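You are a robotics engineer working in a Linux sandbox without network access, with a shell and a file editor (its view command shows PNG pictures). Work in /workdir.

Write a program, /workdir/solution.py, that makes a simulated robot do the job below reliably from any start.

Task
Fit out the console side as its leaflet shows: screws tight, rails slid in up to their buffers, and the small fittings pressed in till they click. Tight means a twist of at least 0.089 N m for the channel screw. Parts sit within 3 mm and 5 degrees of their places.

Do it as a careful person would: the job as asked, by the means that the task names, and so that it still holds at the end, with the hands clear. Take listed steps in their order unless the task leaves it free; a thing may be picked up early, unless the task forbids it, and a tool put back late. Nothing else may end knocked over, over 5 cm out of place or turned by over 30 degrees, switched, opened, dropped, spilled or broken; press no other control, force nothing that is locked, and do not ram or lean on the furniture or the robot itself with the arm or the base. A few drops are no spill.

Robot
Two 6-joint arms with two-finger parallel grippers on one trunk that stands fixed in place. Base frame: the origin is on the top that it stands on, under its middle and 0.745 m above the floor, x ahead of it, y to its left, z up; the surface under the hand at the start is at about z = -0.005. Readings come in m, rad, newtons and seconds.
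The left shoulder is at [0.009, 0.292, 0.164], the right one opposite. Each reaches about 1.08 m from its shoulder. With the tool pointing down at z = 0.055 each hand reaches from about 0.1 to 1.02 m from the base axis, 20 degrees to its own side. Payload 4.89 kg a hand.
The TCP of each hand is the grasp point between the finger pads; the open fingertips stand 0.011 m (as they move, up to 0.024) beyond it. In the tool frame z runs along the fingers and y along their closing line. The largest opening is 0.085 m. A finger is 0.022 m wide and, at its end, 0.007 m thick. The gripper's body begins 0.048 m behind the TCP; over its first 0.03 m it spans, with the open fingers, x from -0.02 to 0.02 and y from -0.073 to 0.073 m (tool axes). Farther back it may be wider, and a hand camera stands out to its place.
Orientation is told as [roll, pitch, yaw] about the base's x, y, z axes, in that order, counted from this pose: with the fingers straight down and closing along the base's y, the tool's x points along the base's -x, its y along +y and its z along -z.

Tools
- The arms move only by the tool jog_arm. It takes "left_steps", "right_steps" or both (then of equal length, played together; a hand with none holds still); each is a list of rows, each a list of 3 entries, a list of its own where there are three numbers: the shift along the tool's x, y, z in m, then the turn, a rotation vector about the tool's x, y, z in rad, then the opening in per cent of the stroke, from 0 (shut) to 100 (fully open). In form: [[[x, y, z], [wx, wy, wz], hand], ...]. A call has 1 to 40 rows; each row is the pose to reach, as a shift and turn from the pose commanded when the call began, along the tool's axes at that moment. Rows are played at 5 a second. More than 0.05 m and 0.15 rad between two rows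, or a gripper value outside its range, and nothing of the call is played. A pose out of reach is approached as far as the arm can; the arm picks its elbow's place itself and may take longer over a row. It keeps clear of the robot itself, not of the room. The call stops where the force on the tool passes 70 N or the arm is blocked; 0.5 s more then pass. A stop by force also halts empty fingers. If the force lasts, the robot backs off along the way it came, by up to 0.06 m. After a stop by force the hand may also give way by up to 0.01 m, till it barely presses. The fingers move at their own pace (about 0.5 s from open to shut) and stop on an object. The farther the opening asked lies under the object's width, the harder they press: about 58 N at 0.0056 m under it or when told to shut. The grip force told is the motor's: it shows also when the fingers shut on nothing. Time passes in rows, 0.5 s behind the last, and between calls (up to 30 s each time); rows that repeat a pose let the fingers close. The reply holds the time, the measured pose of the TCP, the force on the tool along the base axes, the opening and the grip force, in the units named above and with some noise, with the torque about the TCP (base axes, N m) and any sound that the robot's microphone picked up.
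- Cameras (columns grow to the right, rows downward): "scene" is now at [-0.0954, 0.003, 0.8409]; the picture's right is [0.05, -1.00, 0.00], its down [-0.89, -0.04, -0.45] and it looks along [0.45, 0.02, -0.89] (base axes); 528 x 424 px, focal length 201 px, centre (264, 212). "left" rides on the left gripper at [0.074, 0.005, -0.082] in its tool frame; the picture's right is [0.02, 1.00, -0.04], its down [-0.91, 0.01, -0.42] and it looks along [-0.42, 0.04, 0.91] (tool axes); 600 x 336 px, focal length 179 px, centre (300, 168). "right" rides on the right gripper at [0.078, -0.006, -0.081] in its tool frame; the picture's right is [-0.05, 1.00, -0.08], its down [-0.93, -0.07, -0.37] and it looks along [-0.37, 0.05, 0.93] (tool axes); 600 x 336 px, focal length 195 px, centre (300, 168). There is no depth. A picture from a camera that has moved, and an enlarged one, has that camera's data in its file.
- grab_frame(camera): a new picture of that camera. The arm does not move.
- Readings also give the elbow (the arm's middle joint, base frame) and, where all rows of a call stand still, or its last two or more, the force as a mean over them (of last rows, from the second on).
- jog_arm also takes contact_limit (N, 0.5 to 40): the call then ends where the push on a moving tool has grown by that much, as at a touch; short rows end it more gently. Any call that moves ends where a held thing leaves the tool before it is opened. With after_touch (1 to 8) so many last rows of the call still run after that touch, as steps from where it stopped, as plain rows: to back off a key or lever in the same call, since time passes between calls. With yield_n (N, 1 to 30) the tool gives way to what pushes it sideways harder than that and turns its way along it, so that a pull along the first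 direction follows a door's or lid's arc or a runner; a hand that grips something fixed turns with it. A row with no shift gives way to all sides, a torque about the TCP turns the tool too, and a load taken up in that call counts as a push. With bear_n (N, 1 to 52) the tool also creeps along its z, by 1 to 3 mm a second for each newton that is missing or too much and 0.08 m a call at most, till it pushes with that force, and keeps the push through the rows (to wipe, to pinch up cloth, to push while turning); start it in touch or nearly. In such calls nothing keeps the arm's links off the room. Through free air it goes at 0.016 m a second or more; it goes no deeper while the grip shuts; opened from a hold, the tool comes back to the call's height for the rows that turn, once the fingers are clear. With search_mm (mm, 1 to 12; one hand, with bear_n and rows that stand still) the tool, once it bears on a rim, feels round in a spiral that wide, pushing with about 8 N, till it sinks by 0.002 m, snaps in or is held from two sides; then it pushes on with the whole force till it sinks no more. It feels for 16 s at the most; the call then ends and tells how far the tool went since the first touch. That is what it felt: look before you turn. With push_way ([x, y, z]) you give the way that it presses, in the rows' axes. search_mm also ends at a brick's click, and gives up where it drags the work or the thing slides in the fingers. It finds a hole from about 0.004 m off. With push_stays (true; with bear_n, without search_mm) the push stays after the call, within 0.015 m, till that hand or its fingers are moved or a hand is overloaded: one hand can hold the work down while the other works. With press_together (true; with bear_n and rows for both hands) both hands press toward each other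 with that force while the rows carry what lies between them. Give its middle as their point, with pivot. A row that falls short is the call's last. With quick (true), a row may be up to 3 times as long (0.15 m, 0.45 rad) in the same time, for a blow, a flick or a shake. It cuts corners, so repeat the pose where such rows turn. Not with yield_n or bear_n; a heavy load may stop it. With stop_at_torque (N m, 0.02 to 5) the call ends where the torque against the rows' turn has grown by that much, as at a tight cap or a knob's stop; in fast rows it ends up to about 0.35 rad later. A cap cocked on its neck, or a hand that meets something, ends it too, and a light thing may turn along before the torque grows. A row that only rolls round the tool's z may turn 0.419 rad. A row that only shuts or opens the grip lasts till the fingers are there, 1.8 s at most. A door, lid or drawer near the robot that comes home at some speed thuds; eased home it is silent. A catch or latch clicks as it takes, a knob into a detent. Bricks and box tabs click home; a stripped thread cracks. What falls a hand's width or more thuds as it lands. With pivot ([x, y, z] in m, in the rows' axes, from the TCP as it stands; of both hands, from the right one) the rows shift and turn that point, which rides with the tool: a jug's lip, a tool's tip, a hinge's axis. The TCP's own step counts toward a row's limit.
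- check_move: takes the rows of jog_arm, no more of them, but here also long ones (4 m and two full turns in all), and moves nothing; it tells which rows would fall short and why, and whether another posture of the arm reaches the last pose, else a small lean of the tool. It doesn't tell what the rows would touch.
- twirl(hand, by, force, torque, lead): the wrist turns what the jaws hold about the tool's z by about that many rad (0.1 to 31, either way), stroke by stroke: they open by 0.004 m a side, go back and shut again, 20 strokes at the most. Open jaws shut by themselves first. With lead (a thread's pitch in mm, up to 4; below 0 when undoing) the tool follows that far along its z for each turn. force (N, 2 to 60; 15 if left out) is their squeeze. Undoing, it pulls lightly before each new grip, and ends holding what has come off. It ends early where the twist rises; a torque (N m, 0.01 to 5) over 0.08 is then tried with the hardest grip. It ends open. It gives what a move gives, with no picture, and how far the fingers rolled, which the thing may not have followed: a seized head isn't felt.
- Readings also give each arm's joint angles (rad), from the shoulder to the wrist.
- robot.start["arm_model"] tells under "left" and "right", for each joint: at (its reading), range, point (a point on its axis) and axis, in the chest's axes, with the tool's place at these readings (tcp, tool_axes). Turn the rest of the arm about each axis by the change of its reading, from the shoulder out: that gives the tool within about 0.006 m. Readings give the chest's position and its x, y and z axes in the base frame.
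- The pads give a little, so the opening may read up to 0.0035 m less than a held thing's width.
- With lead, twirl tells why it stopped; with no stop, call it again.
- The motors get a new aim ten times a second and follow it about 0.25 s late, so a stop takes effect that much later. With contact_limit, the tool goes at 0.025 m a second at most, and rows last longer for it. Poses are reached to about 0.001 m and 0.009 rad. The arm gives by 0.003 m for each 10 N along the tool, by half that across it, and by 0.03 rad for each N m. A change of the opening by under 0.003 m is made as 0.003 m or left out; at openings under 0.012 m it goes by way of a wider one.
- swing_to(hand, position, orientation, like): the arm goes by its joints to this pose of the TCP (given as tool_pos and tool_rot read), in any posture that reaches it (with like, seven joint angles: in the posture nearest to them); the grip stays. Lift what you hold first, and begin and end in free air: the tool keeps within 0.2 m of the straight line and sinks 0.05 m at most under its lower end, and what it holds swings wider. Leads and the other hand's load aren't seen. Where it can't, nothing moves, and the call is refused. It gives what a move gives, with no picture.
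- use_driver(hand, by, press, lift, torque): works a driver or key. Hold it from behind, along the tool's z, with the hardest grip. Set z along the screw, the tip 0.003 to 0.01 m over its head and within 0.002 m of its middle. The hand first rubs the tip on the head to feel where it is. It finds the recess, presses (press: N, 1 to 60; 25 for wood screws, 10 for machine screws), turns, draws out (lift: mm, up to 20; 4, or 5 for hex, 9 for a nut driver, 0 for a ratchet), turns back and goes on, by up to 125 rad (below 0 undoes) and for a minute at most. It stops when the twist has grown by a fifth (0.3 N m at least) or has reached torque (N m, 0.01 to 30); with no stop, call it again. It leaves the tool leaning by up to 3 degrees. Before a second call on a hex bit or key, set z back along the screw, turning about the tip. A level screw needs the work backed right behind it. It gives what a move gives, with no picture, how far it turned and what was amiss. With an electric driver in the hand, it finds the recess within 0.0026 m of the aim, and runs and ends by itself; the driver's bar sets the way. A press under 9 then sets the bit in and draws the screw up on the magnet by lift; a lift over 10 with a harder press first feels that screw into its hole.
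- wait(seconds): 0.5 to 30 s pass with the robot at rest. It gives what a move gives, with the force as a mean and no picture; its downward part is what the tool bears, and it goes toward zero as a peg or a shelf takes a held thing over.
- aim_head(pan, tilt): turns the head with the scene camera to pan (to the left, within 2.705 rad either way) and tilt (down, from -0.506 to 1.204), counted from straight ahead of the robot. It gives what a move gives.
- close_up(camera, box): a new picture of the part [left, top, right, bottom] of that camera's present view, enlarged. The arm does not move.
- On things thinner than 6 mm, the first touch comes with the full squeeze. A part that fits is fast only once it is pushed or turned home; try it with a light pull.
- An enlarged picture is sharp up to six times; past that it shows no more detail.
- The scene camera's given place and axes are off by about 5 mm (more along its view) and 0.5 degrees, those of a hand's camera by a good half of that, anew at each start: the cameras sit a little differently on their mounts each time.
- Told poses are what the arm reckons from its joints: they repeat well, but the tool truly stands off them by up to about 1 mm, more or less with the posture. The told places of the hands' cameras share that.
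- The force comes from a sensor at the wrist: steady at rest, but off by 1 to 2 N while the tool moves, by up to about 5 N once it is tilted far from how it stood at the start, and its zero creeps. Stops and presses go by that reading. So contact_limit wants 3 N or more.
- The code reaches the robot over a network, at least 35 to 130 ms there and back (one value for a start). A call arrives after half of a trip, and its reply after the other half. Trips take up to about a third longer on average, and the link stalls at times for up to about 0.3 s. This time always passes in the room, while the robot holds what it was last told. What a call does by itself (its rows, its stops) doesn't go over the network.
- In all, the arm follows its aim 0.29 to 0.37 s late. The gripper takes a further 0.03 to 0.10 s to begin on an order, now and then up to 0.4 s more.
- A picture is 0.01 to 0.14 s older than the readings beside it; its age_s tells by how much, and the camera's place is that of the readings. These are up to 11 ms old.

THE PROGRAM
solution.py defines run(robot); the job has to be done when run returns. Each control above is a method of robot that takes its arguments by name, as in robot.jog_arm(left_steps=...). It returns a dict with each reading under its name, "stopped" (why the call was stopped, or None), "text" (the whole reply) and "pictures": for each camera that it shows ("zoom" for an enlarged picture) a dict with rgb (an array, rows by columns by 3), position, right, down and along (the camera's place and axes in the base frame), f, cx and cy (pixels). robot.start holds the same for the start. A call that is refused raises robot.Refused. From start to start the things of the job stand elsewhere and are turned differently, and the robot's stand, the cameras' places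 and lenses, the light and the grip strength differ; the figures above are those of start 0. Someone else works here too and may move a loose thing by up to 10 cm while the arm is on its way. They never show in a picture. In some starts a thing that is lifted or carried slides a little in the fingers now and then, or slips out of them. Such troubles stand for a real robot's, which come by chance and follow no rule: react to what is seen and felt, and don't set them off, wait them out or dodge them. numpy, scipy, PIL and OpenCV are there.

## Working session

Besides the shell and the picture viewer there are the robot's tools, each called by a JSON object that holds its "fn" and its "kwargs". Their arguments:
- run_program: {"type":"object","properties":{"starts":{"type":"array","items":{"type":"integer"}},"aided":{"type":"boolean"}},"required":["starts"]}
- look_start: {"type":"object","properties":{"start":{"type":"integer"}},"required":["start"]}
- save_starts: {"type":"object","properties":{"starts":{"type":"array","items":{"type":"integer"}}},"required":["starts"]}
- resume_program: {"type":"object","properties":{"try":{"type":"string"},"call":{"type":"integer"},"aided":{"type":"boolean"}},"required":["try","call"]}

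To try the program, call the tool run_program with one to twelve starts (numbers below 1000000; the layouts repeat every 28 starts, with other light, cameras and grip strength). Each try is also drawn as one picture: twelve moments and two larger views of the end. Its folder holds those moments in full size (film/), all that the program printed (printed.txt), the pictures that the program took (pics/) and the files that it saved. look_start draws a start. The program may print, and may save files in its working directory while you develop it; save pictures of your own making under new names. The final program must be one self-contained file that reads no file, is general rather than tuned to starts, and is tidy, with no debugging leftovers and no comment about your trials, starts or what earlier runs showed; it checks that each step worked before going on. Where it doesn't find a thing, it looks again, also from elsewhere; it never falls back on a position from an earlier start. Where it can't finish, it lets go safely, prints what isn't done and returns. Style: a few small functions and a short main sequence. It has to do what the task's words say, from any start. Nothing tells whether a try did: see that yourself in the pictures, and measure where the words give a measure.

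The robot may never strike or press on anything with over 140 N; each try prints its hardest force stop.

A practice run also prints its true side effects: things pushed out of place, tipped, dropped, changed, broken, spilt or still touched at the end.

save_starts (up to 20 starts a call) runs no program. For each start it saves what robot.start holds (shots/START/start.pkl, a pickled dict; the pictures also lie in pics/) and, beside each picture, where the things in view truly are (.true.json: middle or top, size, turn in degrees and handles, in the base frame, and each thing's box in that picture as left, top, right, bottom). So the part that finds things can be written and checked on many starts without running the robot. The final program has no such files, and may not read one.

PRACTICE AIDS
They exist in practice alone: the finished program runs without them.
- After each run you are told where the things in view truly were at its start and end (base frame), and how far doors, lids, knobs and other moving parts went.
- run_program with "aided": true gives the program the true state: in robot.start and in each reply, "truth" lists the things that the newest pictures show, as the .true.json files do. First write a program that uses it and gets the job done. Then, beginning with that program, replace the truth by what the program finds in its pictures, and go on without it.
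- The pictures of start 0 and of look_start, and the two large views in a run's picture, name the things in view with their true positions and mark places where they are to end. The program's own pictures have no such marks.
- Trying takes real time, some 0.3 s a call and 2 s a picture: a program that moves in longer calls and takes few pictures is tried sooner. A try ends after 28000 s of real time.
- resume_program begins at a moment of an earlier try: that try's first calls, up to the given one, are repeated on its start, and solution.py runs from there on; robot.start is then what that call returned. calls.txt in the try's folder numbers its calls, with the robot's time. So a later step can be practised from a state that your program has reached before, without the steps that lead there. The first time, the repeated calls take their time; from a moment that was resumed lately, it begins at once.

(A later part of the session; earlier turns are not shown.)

```bash
cd /workdir && wc -l src/*.py && cat build.sh
```

```text
  269 src/a_base.py
  120 src/b_panel.py
  107 src/c_parts.py
  211 src/d_sight.py
  144 src/f_room.py
  194 src/g_look.py
  256 src/h_fetch.py
  194 src/h_fit.py
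   72 src/i_driver.py
   94 src/j_main.py
 1661 total
#!/bin/bash
# build.sh [dev main]
cd /workdir; cat src/*.py > solution.py
if [ -n "$1" ]; then cat dev/common.py "$@" >> solution.py; fi
python3 -m py_compile solution.py
```

```bash
cd /workdir && cat src/j_main.py src/i_driver.py
```

```text
# ---------------------------------------------------------------- the job

PARK, OFF_PARK = shift(360, -170, 660) @ DOWN, shift(490, -250, 540) @ DOWN  # of the right hand
LEFT_PARK = shift(400, 350, 560) @ DOWN


def survey_bench(room, robot, rough, white):
    """Notes the tall things from the head camera, which has the panel at the pose `rough`."""
    wide = View(robot.grab_frame(camera="scene")["pictures"]["scene"])

    def look(x):
        area = wide.box_round(apply(rough, box(x, (50, 330), (-PANEL_TOP, 200))), 4)
        correction = inv(wide.told) @ room.panel @ inv(rough) @ wide.told
        return View(robot.close_up(camera="scene", box=area)["pictures"]["zoom"], correction, white)

    view = look((-430, 220))
    feet = [room.panel @ shift(x, y, -PANEL_TOP) for x in (-200, -100, 0) for y in (160, 230)]
    leaflet = clearest(fit(LEAFLET, [view], foot @ turn(x=-28), foot, (60, 40, 0, 0, 0, 8)) for foot in feet)
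    view = look((120, 520))
    driver = clearest(find(DRIVER, [view], room.panel, Room.FIXTURES["bench"], shift(z=6), 4))
    if min(leaflet[1], driver[1]) < FAINT:
        raise Trouble("the leaflet or the driver is not to be seen")
    stand = clearest(fit(STAND, [view], driver[0] @ turn(z=a), driver[0], (4, 4, 0, 0, 0, 20)) for a in ROUND[::2])
    room.things += [Thing(kind, pose, margin=8) for kind, (pose, _) in ((LEAFLET, leaflet), (STAND, stand), (DRIVER, stand))]


def get_bearings(robot, left, right):
    """Finds the panel, sets both hands' cameras true on it, and notes what lies about."""
    rough, white = find_panel(robot)
    left.white = right.white = white
    left.move(at_height(left.aim, 360), at_height(LEFT_PARK, 400), LEFT_PARK)
    right.move(at_height(OFF_PARK, 330), shift(*rough[:2, 3] + (80, 0), 330) @ DOWN)
    calibrate(right, rough)
    right.move(at_height(right.aim, 330), OFF_PARK, PARK)
    room = Room(right.panel)
    survey_bench(room, robot, rough, white)
    left.move(shift(380, 150, 330) @ DOWN)
    calibrate(left, right.panel)
    room.panel = left.panel
    survey(room, left, Room.FIXTURES["tray"], OVER_TRAY[0], [BUFFER, CATCH, CLIP, SCREW])
    survey(room, left, RACK, OVER_RACK[0], [RAIL, CHANNEL])
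    return room


def follow_panel(room, hand, other, view):
    """Notes for both hands how the panel has shifted in its jig."""
    spots = view.on_level(dark_spots(view), room.panel[2, 3])
    holes, seen = np.nonzero(norm(apply(room.panel, HOLES)[:, None] - spots, axis=2) < 5)
    if len(holes) >= 4:
        drift = inv(room.panel) @ lay_flat(HOLES[holes], spots[seen])
        for thing in room.things:
            if thing.fitted:
                thing.pose = room.panel @ drift @ inv(room.panel) @ thing.pose
        room.panel = hand.panel = hand.panel @ drift
        other.panel = other.panel @ drift


def take_stock(room, hand, other, kind):
    """Takes the pictures that will tell what has changed if a thing gets lost, and follows the panel."""
    room.lookouts, room.sockets, room.misses, hand.opening = [], [], [], STROKE
    for x, y in ((-290, 30), (-150, 0), (0, -20)) if kind.long else ((190, 50), (185, -80), (0, -20)):
        if room.face(hand, apply(room.panel, (x, y, 0)), 260):
            room.lookouts.append((hand.aim, hand.glance()))
    follow_panel(room, hand, other, hand.look(apply(room.panel, HOLES), 8))


def fit_all(room, hand, kind):
    for seat in hand.panel @ SEATS[kind]:
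        fit_part(room, hand, kind, seat)
    for thing in room.loose(kind):
        room.dismiss(thing)


def run(robot):
    left, right = Hand(robot, "left"), Hand(robot, "right")
    to_do = list(SEATS)
    try:
        room = get_bearings(robot, left, right)
        while to_do:
            take_stock(room, left, right, to_do[0])
            fit_all(room, left, to_do[0])
            if to_do[0] is SCREW:
                take_stock(room, left, right, DRIVER)
                tighten_screws(room, right, left)
            if to_do[0] in (CATCH, DOWEL):
                reseat_rails(room, left)
            to_do.pop(0)
        print("The console side is fitted out.")
    except (Trouble, robot.Refused) as trouble:
        print(f"Stopped: {trouble}. Not done: the fitting of each " + ", ".join(kind.name for kind in to_do) + ".")
    left.opening = STROKE
    left.jog(shift(z=100) @ left.aim)


# ---------------------------------------------------------------- the driver

def show_bit(room, hand, watcher, pose):
    """Holds the driver at a pose, where the other hand's camera sees how it sits in the fingers: its body, then its bit."""
    room.travel(hand, hand.with_load_at(pose), level=DRIVER.tips + 70, step=25)
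    for kind, *spreads in ((DRIVER, (0, 0, 1, 0, 0.3, 0), (3, 0, 8, 0, 4, 0), (0, -8, 8)),
                           (BIT, (0, 0, 0, 0, 0.7, 0), (0, 0, 0, 0, 1.5, 0), (-2, 2))):
        view = room.look(watcher, apply(hand.load_pose, kind.corners), 12)
        view.screens += finger_solids(hand.pose, hand.width)
        seen, clear = refit(kind, [view], hand.load_pose, hand.pose, *spreads)
        if clear > PLAIN:
            hand.load.pose = inv(hand.pose) @ seen


def drive_screw(room, hand, watcher, seat):
    """Runs a screw down till the driver's clutch clicks with the head on the channel's floor."""
    axis, head = shift(*seat[:3, 3]) @ turn(z=-15), SCREW.bounds[1][2]
    for _ in range(3):
        show_bit(room, hand, watcher, axis @ shift(z=40))
        hand.move(hand.with_load_at(axis @ shift(z=30)), hand.with_load_at(axis @ shift(z=head + 4)), step=5)
        hand.reply = hand.robot.use_driver(hand=hand.name, by=100, press=20, lift=4)
        hand.aim, tight = hand.pose, "twist" in str(hand.reply["stopped"])
        depth = height_over(hand, axis)
        hand.jog(hand.aim @ turn(z=-1), rows=2)  # eases the twist, which wedges the bit in the recess
        hand.lift(8, step=1.5)
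        hand.lift(17, step=6)
        if tight and 1.5 < depth < 6.5:
            return
    raise Trouble("a screw does not get tight")


def return_driver(room, hand, watcher, home):
    """Stands the driver in its hole again, after a look whether the stand has moved."""
    stand, = room.loose(STAND)
    for reach in (5, 7, 9):
        show_bit(room, hand, watcher, shift(*hand.panel[:3, 3] + (0, 0, 60)) @ turn(z=-15))
        room.travel(hand, hand.with_load_at(home @ shift(z=DRIVER.entry + 25)) @ shift(-50), level=DRIVER.tips + 70, step=25)
        view = room.look(hand, apply(stand.pose, box((-70, 60), 80, (64,))))
        view.screens.append(DRIVER.planes[0] @ inv(hand.load_pose))
        pose, clear = refit(STAND, [view], stand.pose, stand.pose, (3, 3, 0, 0, 0, 2), (40, 40, 0, 0, 0, 15))
        if clear > PLAIN:
            stand.pose, home = pose, shift(*(pose - home)[:2, 3]) @ home
        room.travel(hand, hand.with_load_at(home @ shift(z=DRIVER.entry + 25)), level=DRIVER.tips + 70, step=25)
        hand.jog(hand.with_load_at(home), contact_limit=6, step=5)
        if height_over(hand, home) > DRIVER.entry - 2:
            hand.feel_for_hole(reach)
        if height_over(hand, home) < DRIVER.entry - 2:
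            break
        hand.lift(25, step=6)
    else:
        raise Trouble("the driver does not go back into its stand")
    if height_over(hand, home) > 4:
        hand.jog(shift(z=2 - height_over(hand, home)) @ hand.aim, step=3, yield_n=2)
    release(hand)
    hand.lift(70)
    room.things.append(Thing(DRIVER, home, margin=5))


def tighten_screws(room, hand, watcher):
    watcher.opening = STROKE
    room.face(watcher, apply(room.panel, (SCREW_X[0], 0, 40)), 280, (60, 50, 40), (-110, -130, -90, -70))
    hand.move(OFF_PARK)
    fetch(room, hand, DRIVER, hand.panel @ shift(z=20))
    home, room.lost = hand.load.home, False
    try:
        for seat in SEATS[SCREW]:
            drive_screw(room, hand, watcher, hand.panel @ seat)
    finally:
        return_driver(room, hand, watcher, home)
        hand.move(OFF_PARK, PARK)
```

```bash
cd /workdir && cat src/a_base.py src/b_panel.py
```

```text
"""Fits out the console side: channels, screws, buffers, rails, catches, clips, dowels.

Poses are 4 x 4 matrices in the base frame. Lengths are in millimetres, save at the robot's interface.
"""
import dataclasses
import functools
import itertools

import cv2
import numpy as np
from scipy.optimize import least_squares
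from scipy.spatial import ConvexHull
from scipy.spatial.transform import Rotation


class Trouble(Exception):
    """A step did not work out."""


# ---------------------------------------------------------------- geometry

def shift(x=0.0, y=0.0, z=0.0):
    pose = np.eye(4)
    pose[:3, 3] = x, y, z
    return pose


def turn(x=0.0, y=0.0, z=0.0):
    """A turn by a rotation vector in degrees."""
    pose = np.eye(4)
    pose[:3, :3] = cv2.Rodrigues(np.radians([x, y, z]))[0]
    return pose


def from_six(six):
    return shift(*six[:3]) @ turn(*six[3:])


def to_six(pose):
    return np.r_[pose[:3, 3], Rotation.from_matrix(pose[:3, :3]).as_rotvec(degrees=True)]


def apply(pose, points):
    return np.asarray(points, float) @ pose[:3, :3].T + pose[:3, 3]


def gap(a, b):
    """Distance and angle between two poses."""
    six = to_six(inv(a) @ b)
    return norm(six[:3]), norm(six[3:])


def heading(pose):
    return np.degrees(np.arctan2(pose[1, 0], pose[0, 0]))


def at_height(pose, z):
    return shift(z=z - pose[2, 3]) @ pose


def blend(a, b, share):
    return a @ from_six(share * to_six(inv(a) @ b))


def in_steps(poses, step):
    """The way from the first pose through the others, in steps of at most that length and 8 degrees."""
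    path = []
    for start, end in zip(poses, poses[1:]):
        count = int(max(np.divide(gap(start, end), (step, 8))) + 0.99)
        path += [blend(start, end, (k + 1) / count) for k in range(count)]
    return path


inv, norm = np.linalg.inv, np.linalg.norm
DOWN = np.diag([-1.0, 1.0, -1.0, 1.0])  # the tool pointing down, its camera on the -x side


# ---------------------------------------------------------------- pictures

class View:
    """A picture with the pose of its camera."""

    def __init__(self, picture, correction=np.eye(4), white=1.0, screens=()):
        self.rgb = (np.asarray(picture["rgb"]) / white).astype(np.float32)
        self.screens = list(screens)  # solids that may hide a part of a thing
        self.f = picture["f"]
        self.centre = np.array([picture["cx"], picture["cy"]]) - 0.5
        self.size = np.array(self.rgb.shape[1::-1])
        axes = np.column_stack([picture[k] for k in ("right", "down", "along")])
        self.told = shift(*1000 * np.asarray(picture["position"]))
        self.told[:3, :3] = Rotation.from_matrix(axes).as_matrix()
        self.pose = self.told @ correction

    def project(self, points):
        local = apply(inv(self.pose), points)
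        return self.centre + self.f * local[..., :2] / np.maximum(local[..., 2:], 1.0)

    def on_level(self, pixels, z):
        """Where the rays through the pixels meet the level z."""
        flat = (np.asarray(pixels) - self.centre) / self.f
        rays = flat @ self.pose[:3, :2].T + self.pose[:3, 2]
        return self.pose[:3, 3] + rays * (z - self.pose[2, 3]) / np.minimum(rays[..., 2:], -1e-3)

    def sample(self, image, pixels):
        """The values at the pixels of an image that has the picture's size."""
        rows = np.float32(pixels).reshape(-1, pixels.shape[-2], 2)
        values = cv2.remap(image, rows, None, cv2.INTER_LINEAR, borderMode=cv2.BORDER_REPLICATE)
        return values.reshape(pixels.shape[:-1] + image.shape[2:])

    def shows(self, pixels, margin=2):
        return np.all((pixels >= margin) & (pixels <= self.size - 1 - margin), axis=-1)

    def box_round(self, points, margin):
        """The box to enlarge so that it shows the points, six times at the most."""
        pixels = np.clip(self.project(points).reshape(-1, 2), 0, self.size)
        low, high = pixels.min(0) - margin, pixels.max(0) + margin
        half = self.size * np.clip(((high - low) / self.size).max(), 1 / 6, 0.98) / 2
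        middle = np.clip((low + high) / 2, half, self.size - half)
        return [int(round(v)) for v in (*(middle - half), *(middle + half))]


# ---------------------------------------------------------------- hands

STROKE = 85.0
SHOULDER = np.array([60.0, 420.0, 164.0])  # on the left arm's first axis


def tip_reach(width):
    """How far the fingertips stand beyond the TCP at this opening."""
    return np.sqrt(57.15 ** 2 - (width / 2 - 5.5) ** 2) - 33.15


@dataclasses.dataclass
class Load:
    kind: object
    pose: np.ndarray  # in the tool's frame
    width: float
    home: np.ndarray  # the pose that it was taken from


class Hand:
    """One arm with its gripper and its camera."""

    def __init__(self, robot, name):
        self.robot, self.name, self.side = robot, name, 1 if name == "left" else -1
        self.reply = robot.start
        self.aim = self.pose
        self.neutral = turn(z=-45 * self.side) @ DOWN  # from here the wrist can roll either way
        self.opening = STROKE
        self.wide = View(robot.start["pictures"][name])
        self.mount = inv(self.pose) @ self.wide.told
        self.correction, self.white = np.eye(4), 1.0
        self.panel = None  # as this arm reckons it
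        self.load = None
        self.clicked = False

    def read(self, what):
        return np.asarray(self.reply[f"{self.name}_{what}"], float)

    @property
    def pose(self):
        pose = shift(*1000 * self.read("tool_pos"))
        pose[:3, :3] = Rotation.from_euler("xyz", self.read("tool_rot")).as_matrix()
        return pose @ DOWN

    @property
    def width(self):
        return 1000 * float(self.read("gripper_width"))

    @property
    def load_pose(self):
        return self.pose @ self.load.pose

    def with_load_at(self, pose):
        return pose @ inv(self.load.pose)

    def steps(self, poses):
        """The poses as rows for this arm, with turns that run on past half a circle."""
        rows, way = [], np.zeros(3)
        for six in (to_six(inv(self.aim) @ pose) for pose in poses):
            other_way = six[3:] * (1 - 360 / max(norm(six[3:]), 1e-9))
            way = other_way if norm(other_way - way) < norm(six[3:] - way) else six[3:]
            rows.append([(six[:3] / 1000).tolist(), np.radians(way).tolist(), 100 * self.opening / STROKE])
        return {f"{self.name}_steps": rows}

    def reaches(self, *poses):
        """Whether the arm can go through the poses without meeting the robot itself or a joint's end."""
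        try:
            text = self.robot.check_move(**self.steps(poses))["text"]
        except self.robot.Refused:
            return False
        return "every row is in reach" in text

    def jog(self, *poses, step=35.0, rows=0, **options):
        """Goes through the poses and stays for some rows. Tells why it stopped early, if it did."""
        path = in_steps((self.aim,) + poses, step)
        path += [poses[-1]] * max(rows, 1 - len(path))
        for k in range(0, len(path), 40):
            part = path[k:k + 40]
            self.reply = self.robot.jog_arm(**self.steps(part), **options)
            self.aim = self.pose if self.reply["stopped"] or "bear_n" in options else part[-1]
            self.clicked |= "snap" in self.reply["text"]
            if self.reply["stopped"]:
                break
        return self.reply["stopped"]

    def move(self, *poses, step=35.0, rows=0):
        """Goes through the poses in free air."""
        for _ in range(3):
            if self.jog(*poses, step=step, rows=rows):
                raise Trouble(f"the {self.name} arm was {self.reply['stopped']}")
            distance, angle = gap(poses[-1], self.pose)
            if distance < 2 and angle < 1:
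                return
            self.aim, poses = self.pose, poses[-1:]
            if norm(self.read("contact_force")) > 14:
                break
        raise Trouble(f"the {self.name} arm does not get to its aim")

    def lift(self, height, step=35.0):
        self.move(shift(z=height) @ self.aim, step=step)

    def back_off(self):
        """Draws the fingers back and up, as far as the arm can."""
        back = self.aim @ shift(z=-15)
        self.jog(back, shift(z=25) @ back, rows=2)
        if gap(self.aim, self.pose)[0] > 2:
            self.aim = self.pose

    def bear(self, force, *poses, **options):
        """Bears down with a force in newtons, aiming a little inward since the arm gives outward under it."""
        out = complex(*self.pose[:2, 3] - SHOULDER[:2] * (1, self.side))
        inward = -0.18 * np.exp(1j * (np.angle(out) + self.side * np.arcsin(134 / abs(out))))
        way = np.array([inward.real, inward.imag, -1]) @ self.aim[:3, :3]
        return self.jog(*poses, bear_n=force, push_way=(way / norm(way)).tolist(), **options)

    def feel_for_hole(self, reach):
        """Rubs the load round on what it touches. Tells whether it is in a hole then."""
        return "sank" in str(self.bear(10, self.aim, rows=2, search_mm=reach))

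    def rub(self, force, radius):
        """Bears down while going twice round a small circle."""
        self.bear(force, *(shift(radius * np.cos(a), radius * np.sin(a)) @ self.aim for a in range(13)), self.aim, rows=3)

    def press(self, *forces):
        """Presses straight down with one force after the other, till something clicks."""
        spot = self.pose[:2, 3]
        for force in forces:
            if not self.clicked:
                astray = self.pose[:2, 3] - spot - 0.15 * self.read("contact_force")[:2]
                self.bear(force, shift(*-astray * (norm(astray) > 0.5)) @ self.aim, rows=6)

    def settle(self):
        self.reply = self.robot.wait(seconds=0.5)

    def grip(self, opening):
        self.opening = float(np.clip(opening, 0, STROKE))
        self.jog(self.aim, rows=2)

    def glance(self):
        return self.look(self.pose[:3, 3], self.wide.size[0])

    def look(self, points, margin):
        """A picture from the hand's camera, enlarged round the points."""
        self.wide.pose = self.pose @ self.mount @ self.correction
        picture = self.robot.close_up(camera=self.name, box=self.wide.box_round(points, margin))["pictures"]["zoom"]
        return View(picture, self.correction, self.white, finger_solids(self.pose, self.width))


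# ---------------------------------------------------------------- the panel
# Its frame lies in the middle of its top face, with x toward the edge that takes the clips.

LANES = (-45.0, 45.0)
DOWEL_HOLES = [(x, y) for y in (107.0, -107.0) for x in (-110.0, 0.0, 110.0)]
PEG_X, SCREW_X, CLIP_X = (-131.0, 64.0), (-91.0, 24.0), 131.0
HOLES = np.array([(x, y, 0.0) for x, y in DOWEL_HOLES]
                 + [(x, y, 0.0) for y in LANES for x in PEG_X + SCREW_X]
                 + [(CLIP_X, y + side, 0.0) for y in LANES for side in (-10, 10)])
PANEL_TOP = 42.0  # over the bench


def dark_spots(view):
    """The middles of the dark spots that have bright ground all round them."""
    grey = view.rgb.mean(2)
    ground = cv2.morphologyEx(cv2.GaussianBlur(grey, (0, 0), 1.0), cv2.MORPH_CLOSE, np.ones((31, 31)))
    dark = (grey < 0.75 * ground) & (ground > 0.7 * np.percentile(grey, 98))
    _, labels, boxes, _ = cv2.connectedComponentsWithStats(dark.astype(np.uint8))
    spots = []
    for label, (x, y, w, h, area) in enumerate(boxes):
        if area < max(3, 0.4 * w * h) or not view.shows(np.array([[x, y], [x + w, y + h]]), 6).all():
            continue
        window = np.s_[y - 6:y + h + 6, x - 6:x + w + 6]
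        away = cv2.distanceTransform((labels[window] != label).astype(np.uint8), cv2.DIST_L2, 3)
        ring = grey[window][(away > 2.5) & (away < 5)]
        weight = np.clip(1.86 - 2 * grey[window] / np.median(ring), 0, 1) * (away < 2.5)
        if np.percentile(ring, 2) > 0.8 * np.median(ring) and weight.sum() > 1:
            rows, columns = np.mgrid[window]
            spots.append([np.average(columns, weights=weight), np.average(rows, weights=weight)])
    return np.reshape(spots, (-1, 2))


def match_pattern(pattern, points, tolerance, stretch):
    """Lays a flat pattern over the points. Gives the indices of the pairs that meet, in both."""
    model, seen = pattern[:, 0] + 1j * pattern[:, 1], points[:, 0] + 1j * points[:, 1]
    first, second = np.nonzero(~np.eye(len(seen), dtype=bool))
    best, pairs = 0.0, (np.zeros(0, int), np.zeros(0, int))
    for a, b in itertools.combinations(model, 2):
        factor = (seen[second] - seen[first]) / (b - a)
        fits = abs(abs(factor) - 1) < stretch
        if abs(b - a) < 60 or not fits.any():
            continue
        laid = seen[first[fits], None] + factor[fits, None] * (model - a)
        misses = abs(laid[:, :, None] - seen)
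        scores = np.clip(1 - (misses.min(2) / tolerance) ** 2, 0, 1).sum(1)
        if scores.max() > best:
            best, miss = scores.max(), misses[scores.argmax()]
            met = np.flatnonzero(miss.min(1) < tolerance)
            pairs = met, miss.argmin(1)[met]
    return pairs


def lay_flat(pattern, points):
    """The level pose that brings the pattern's points nearest to the given ones."""
    a, b = (pattern - pattern.mean(0)) @ [1, 1j, 0], (points - points.mean(0)) @ [1, 1j, 0]
    return shift(*points.mean(0)) @ turn(z=np.angle(np.vdot(a, b), deg=True)) @ shift(*-pattern.mean(0))


def panel_holes(view, z):
    """The panel's holes that the view shows, in the panel's frame, and their pixels."""
    spots = dark_spots(view)[:80]
    holes, seen = match_pattern(HOLES, view.on_level(spots, z), 3.0, 0.1)
    return HOLES[holes], spots[seen]


def white_of(view, panel):
    white = np.median(view.sample(view.rgb, view.project(apply(panel, 0.5 * HOLES))), axis=0)
    return white / white.mean()


def find_panel(robot):
    """The panel's rough pose and its white in enlarged pictures, from the head camera."""
    z = PANEL_TOP - 5
    for pan in (None, 0.0, 0.5, -0.5):
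        if pan is not None:
            robot.aim_head(pan=pan, tilt=1.1)
        wide = View(robot.grab_frame(camera="scene")["pictures"]["scene"])
        places = np.array([(x, y, z) for x in range(200, 520, 20) for y in range(-300, 320, 20)], float)
        square = np.array([(x, y, 0) for x in range(-100, 101, 25) for y in range(-125, 126, 25)])
        pixels = wide.project(places[:, None] + square).astype(np.float32)
        whiteness = cv2.remap(wide.rgb.min(2), pixels, None, cv2.INTER_LINEAR).mean(1)
        box = wide.box_round(places[whiteness.argmax()] + 1.4 * square, 2)
        view = View(robot.close_up(camera="scene", box=box)["pictures"]["zoom"])
        holes, pixels = panel_holes(view, z)
        if len(holes) >= 11:
            stretch = np.sqrt(view.on_level(pixels, z).var(0).sum() / holes.var(0).sum())
            panel = lay_flat(holes, view.on_level(pixels, view.pose[2, 3] + (z - view.pose[2, 3]) / stretch))
            return panel, white_of(view, panel)
    raise Trouble("the console side is not to be seen")


def calibrate(hand, panel):
    """Views the panel's holes from several sides, to correct the hand's camera and the panel's pose."""
    sightings, mounts = [], []
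    for x, y, z, roll, pitch, yaw in ((60, 0, 150, 0, 0, 0), (0, -30, 90, 0, 0, 80), (10, 0, 85, 22, 0, 30),
                                      (0, 0, 85, 0, -20, 0), (30, 0, 90, 0, 20, 0), (10, 0, 85, -22, 0, -30),
                                      (0, 30, 90, 0, 0, -80), (20, 0, 60, 0, 0, 0)):
        hand.move(shift(*panel[:3, 3] + (x, y, z)) @ turn(roll, pitch) @ turn(z=yaw) @ DOWN)
        hand.settle()
        view = View(hand.robot.grab_frame(camera=hand.name)["pictures"][hand.name])
        holes, pixels = panel_holes(view, panel[2, 3])
        mounts.append(to_six(inv(hand.mount) @ inv(hand.pose) @ view.told))
        if len(holes) >= 6 and gap(lay_flat(holes, view.on_level(pixels, panel[2, 3])), panel)[1] < 5:
            sightings.append((view, holes, pixels))
    if len(sightings) < 5:
        raise Trouble(f"the {hand.name} camera does not make out the panel's holes")

    def misses(x):
        errors = [x[:3] / 30, x[3:6] / 3]
        for view, holes, pixels in sightings:
            view.pose = view.told @ from_six(x[:6])
            errors.append((view.project(apply(panel @ shift(*x[6:9]) @ turn(z=x[9]), holes)) - pixels).ravel())
        return np.concatenate(errors)

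    x = least_squares(misses, least_squares(misses, np.zeros(10), loss="soft_l1").x, loss="cauchy", f_scale=0.4).x
    hand.correction = from_six(x[:6])
    hand.mount = hand.mount @ from_six(np.mean(mounts, axis=0))
    hand.panel = panel @ shift(*x[6:9]) @ turn(z=x[9])
```

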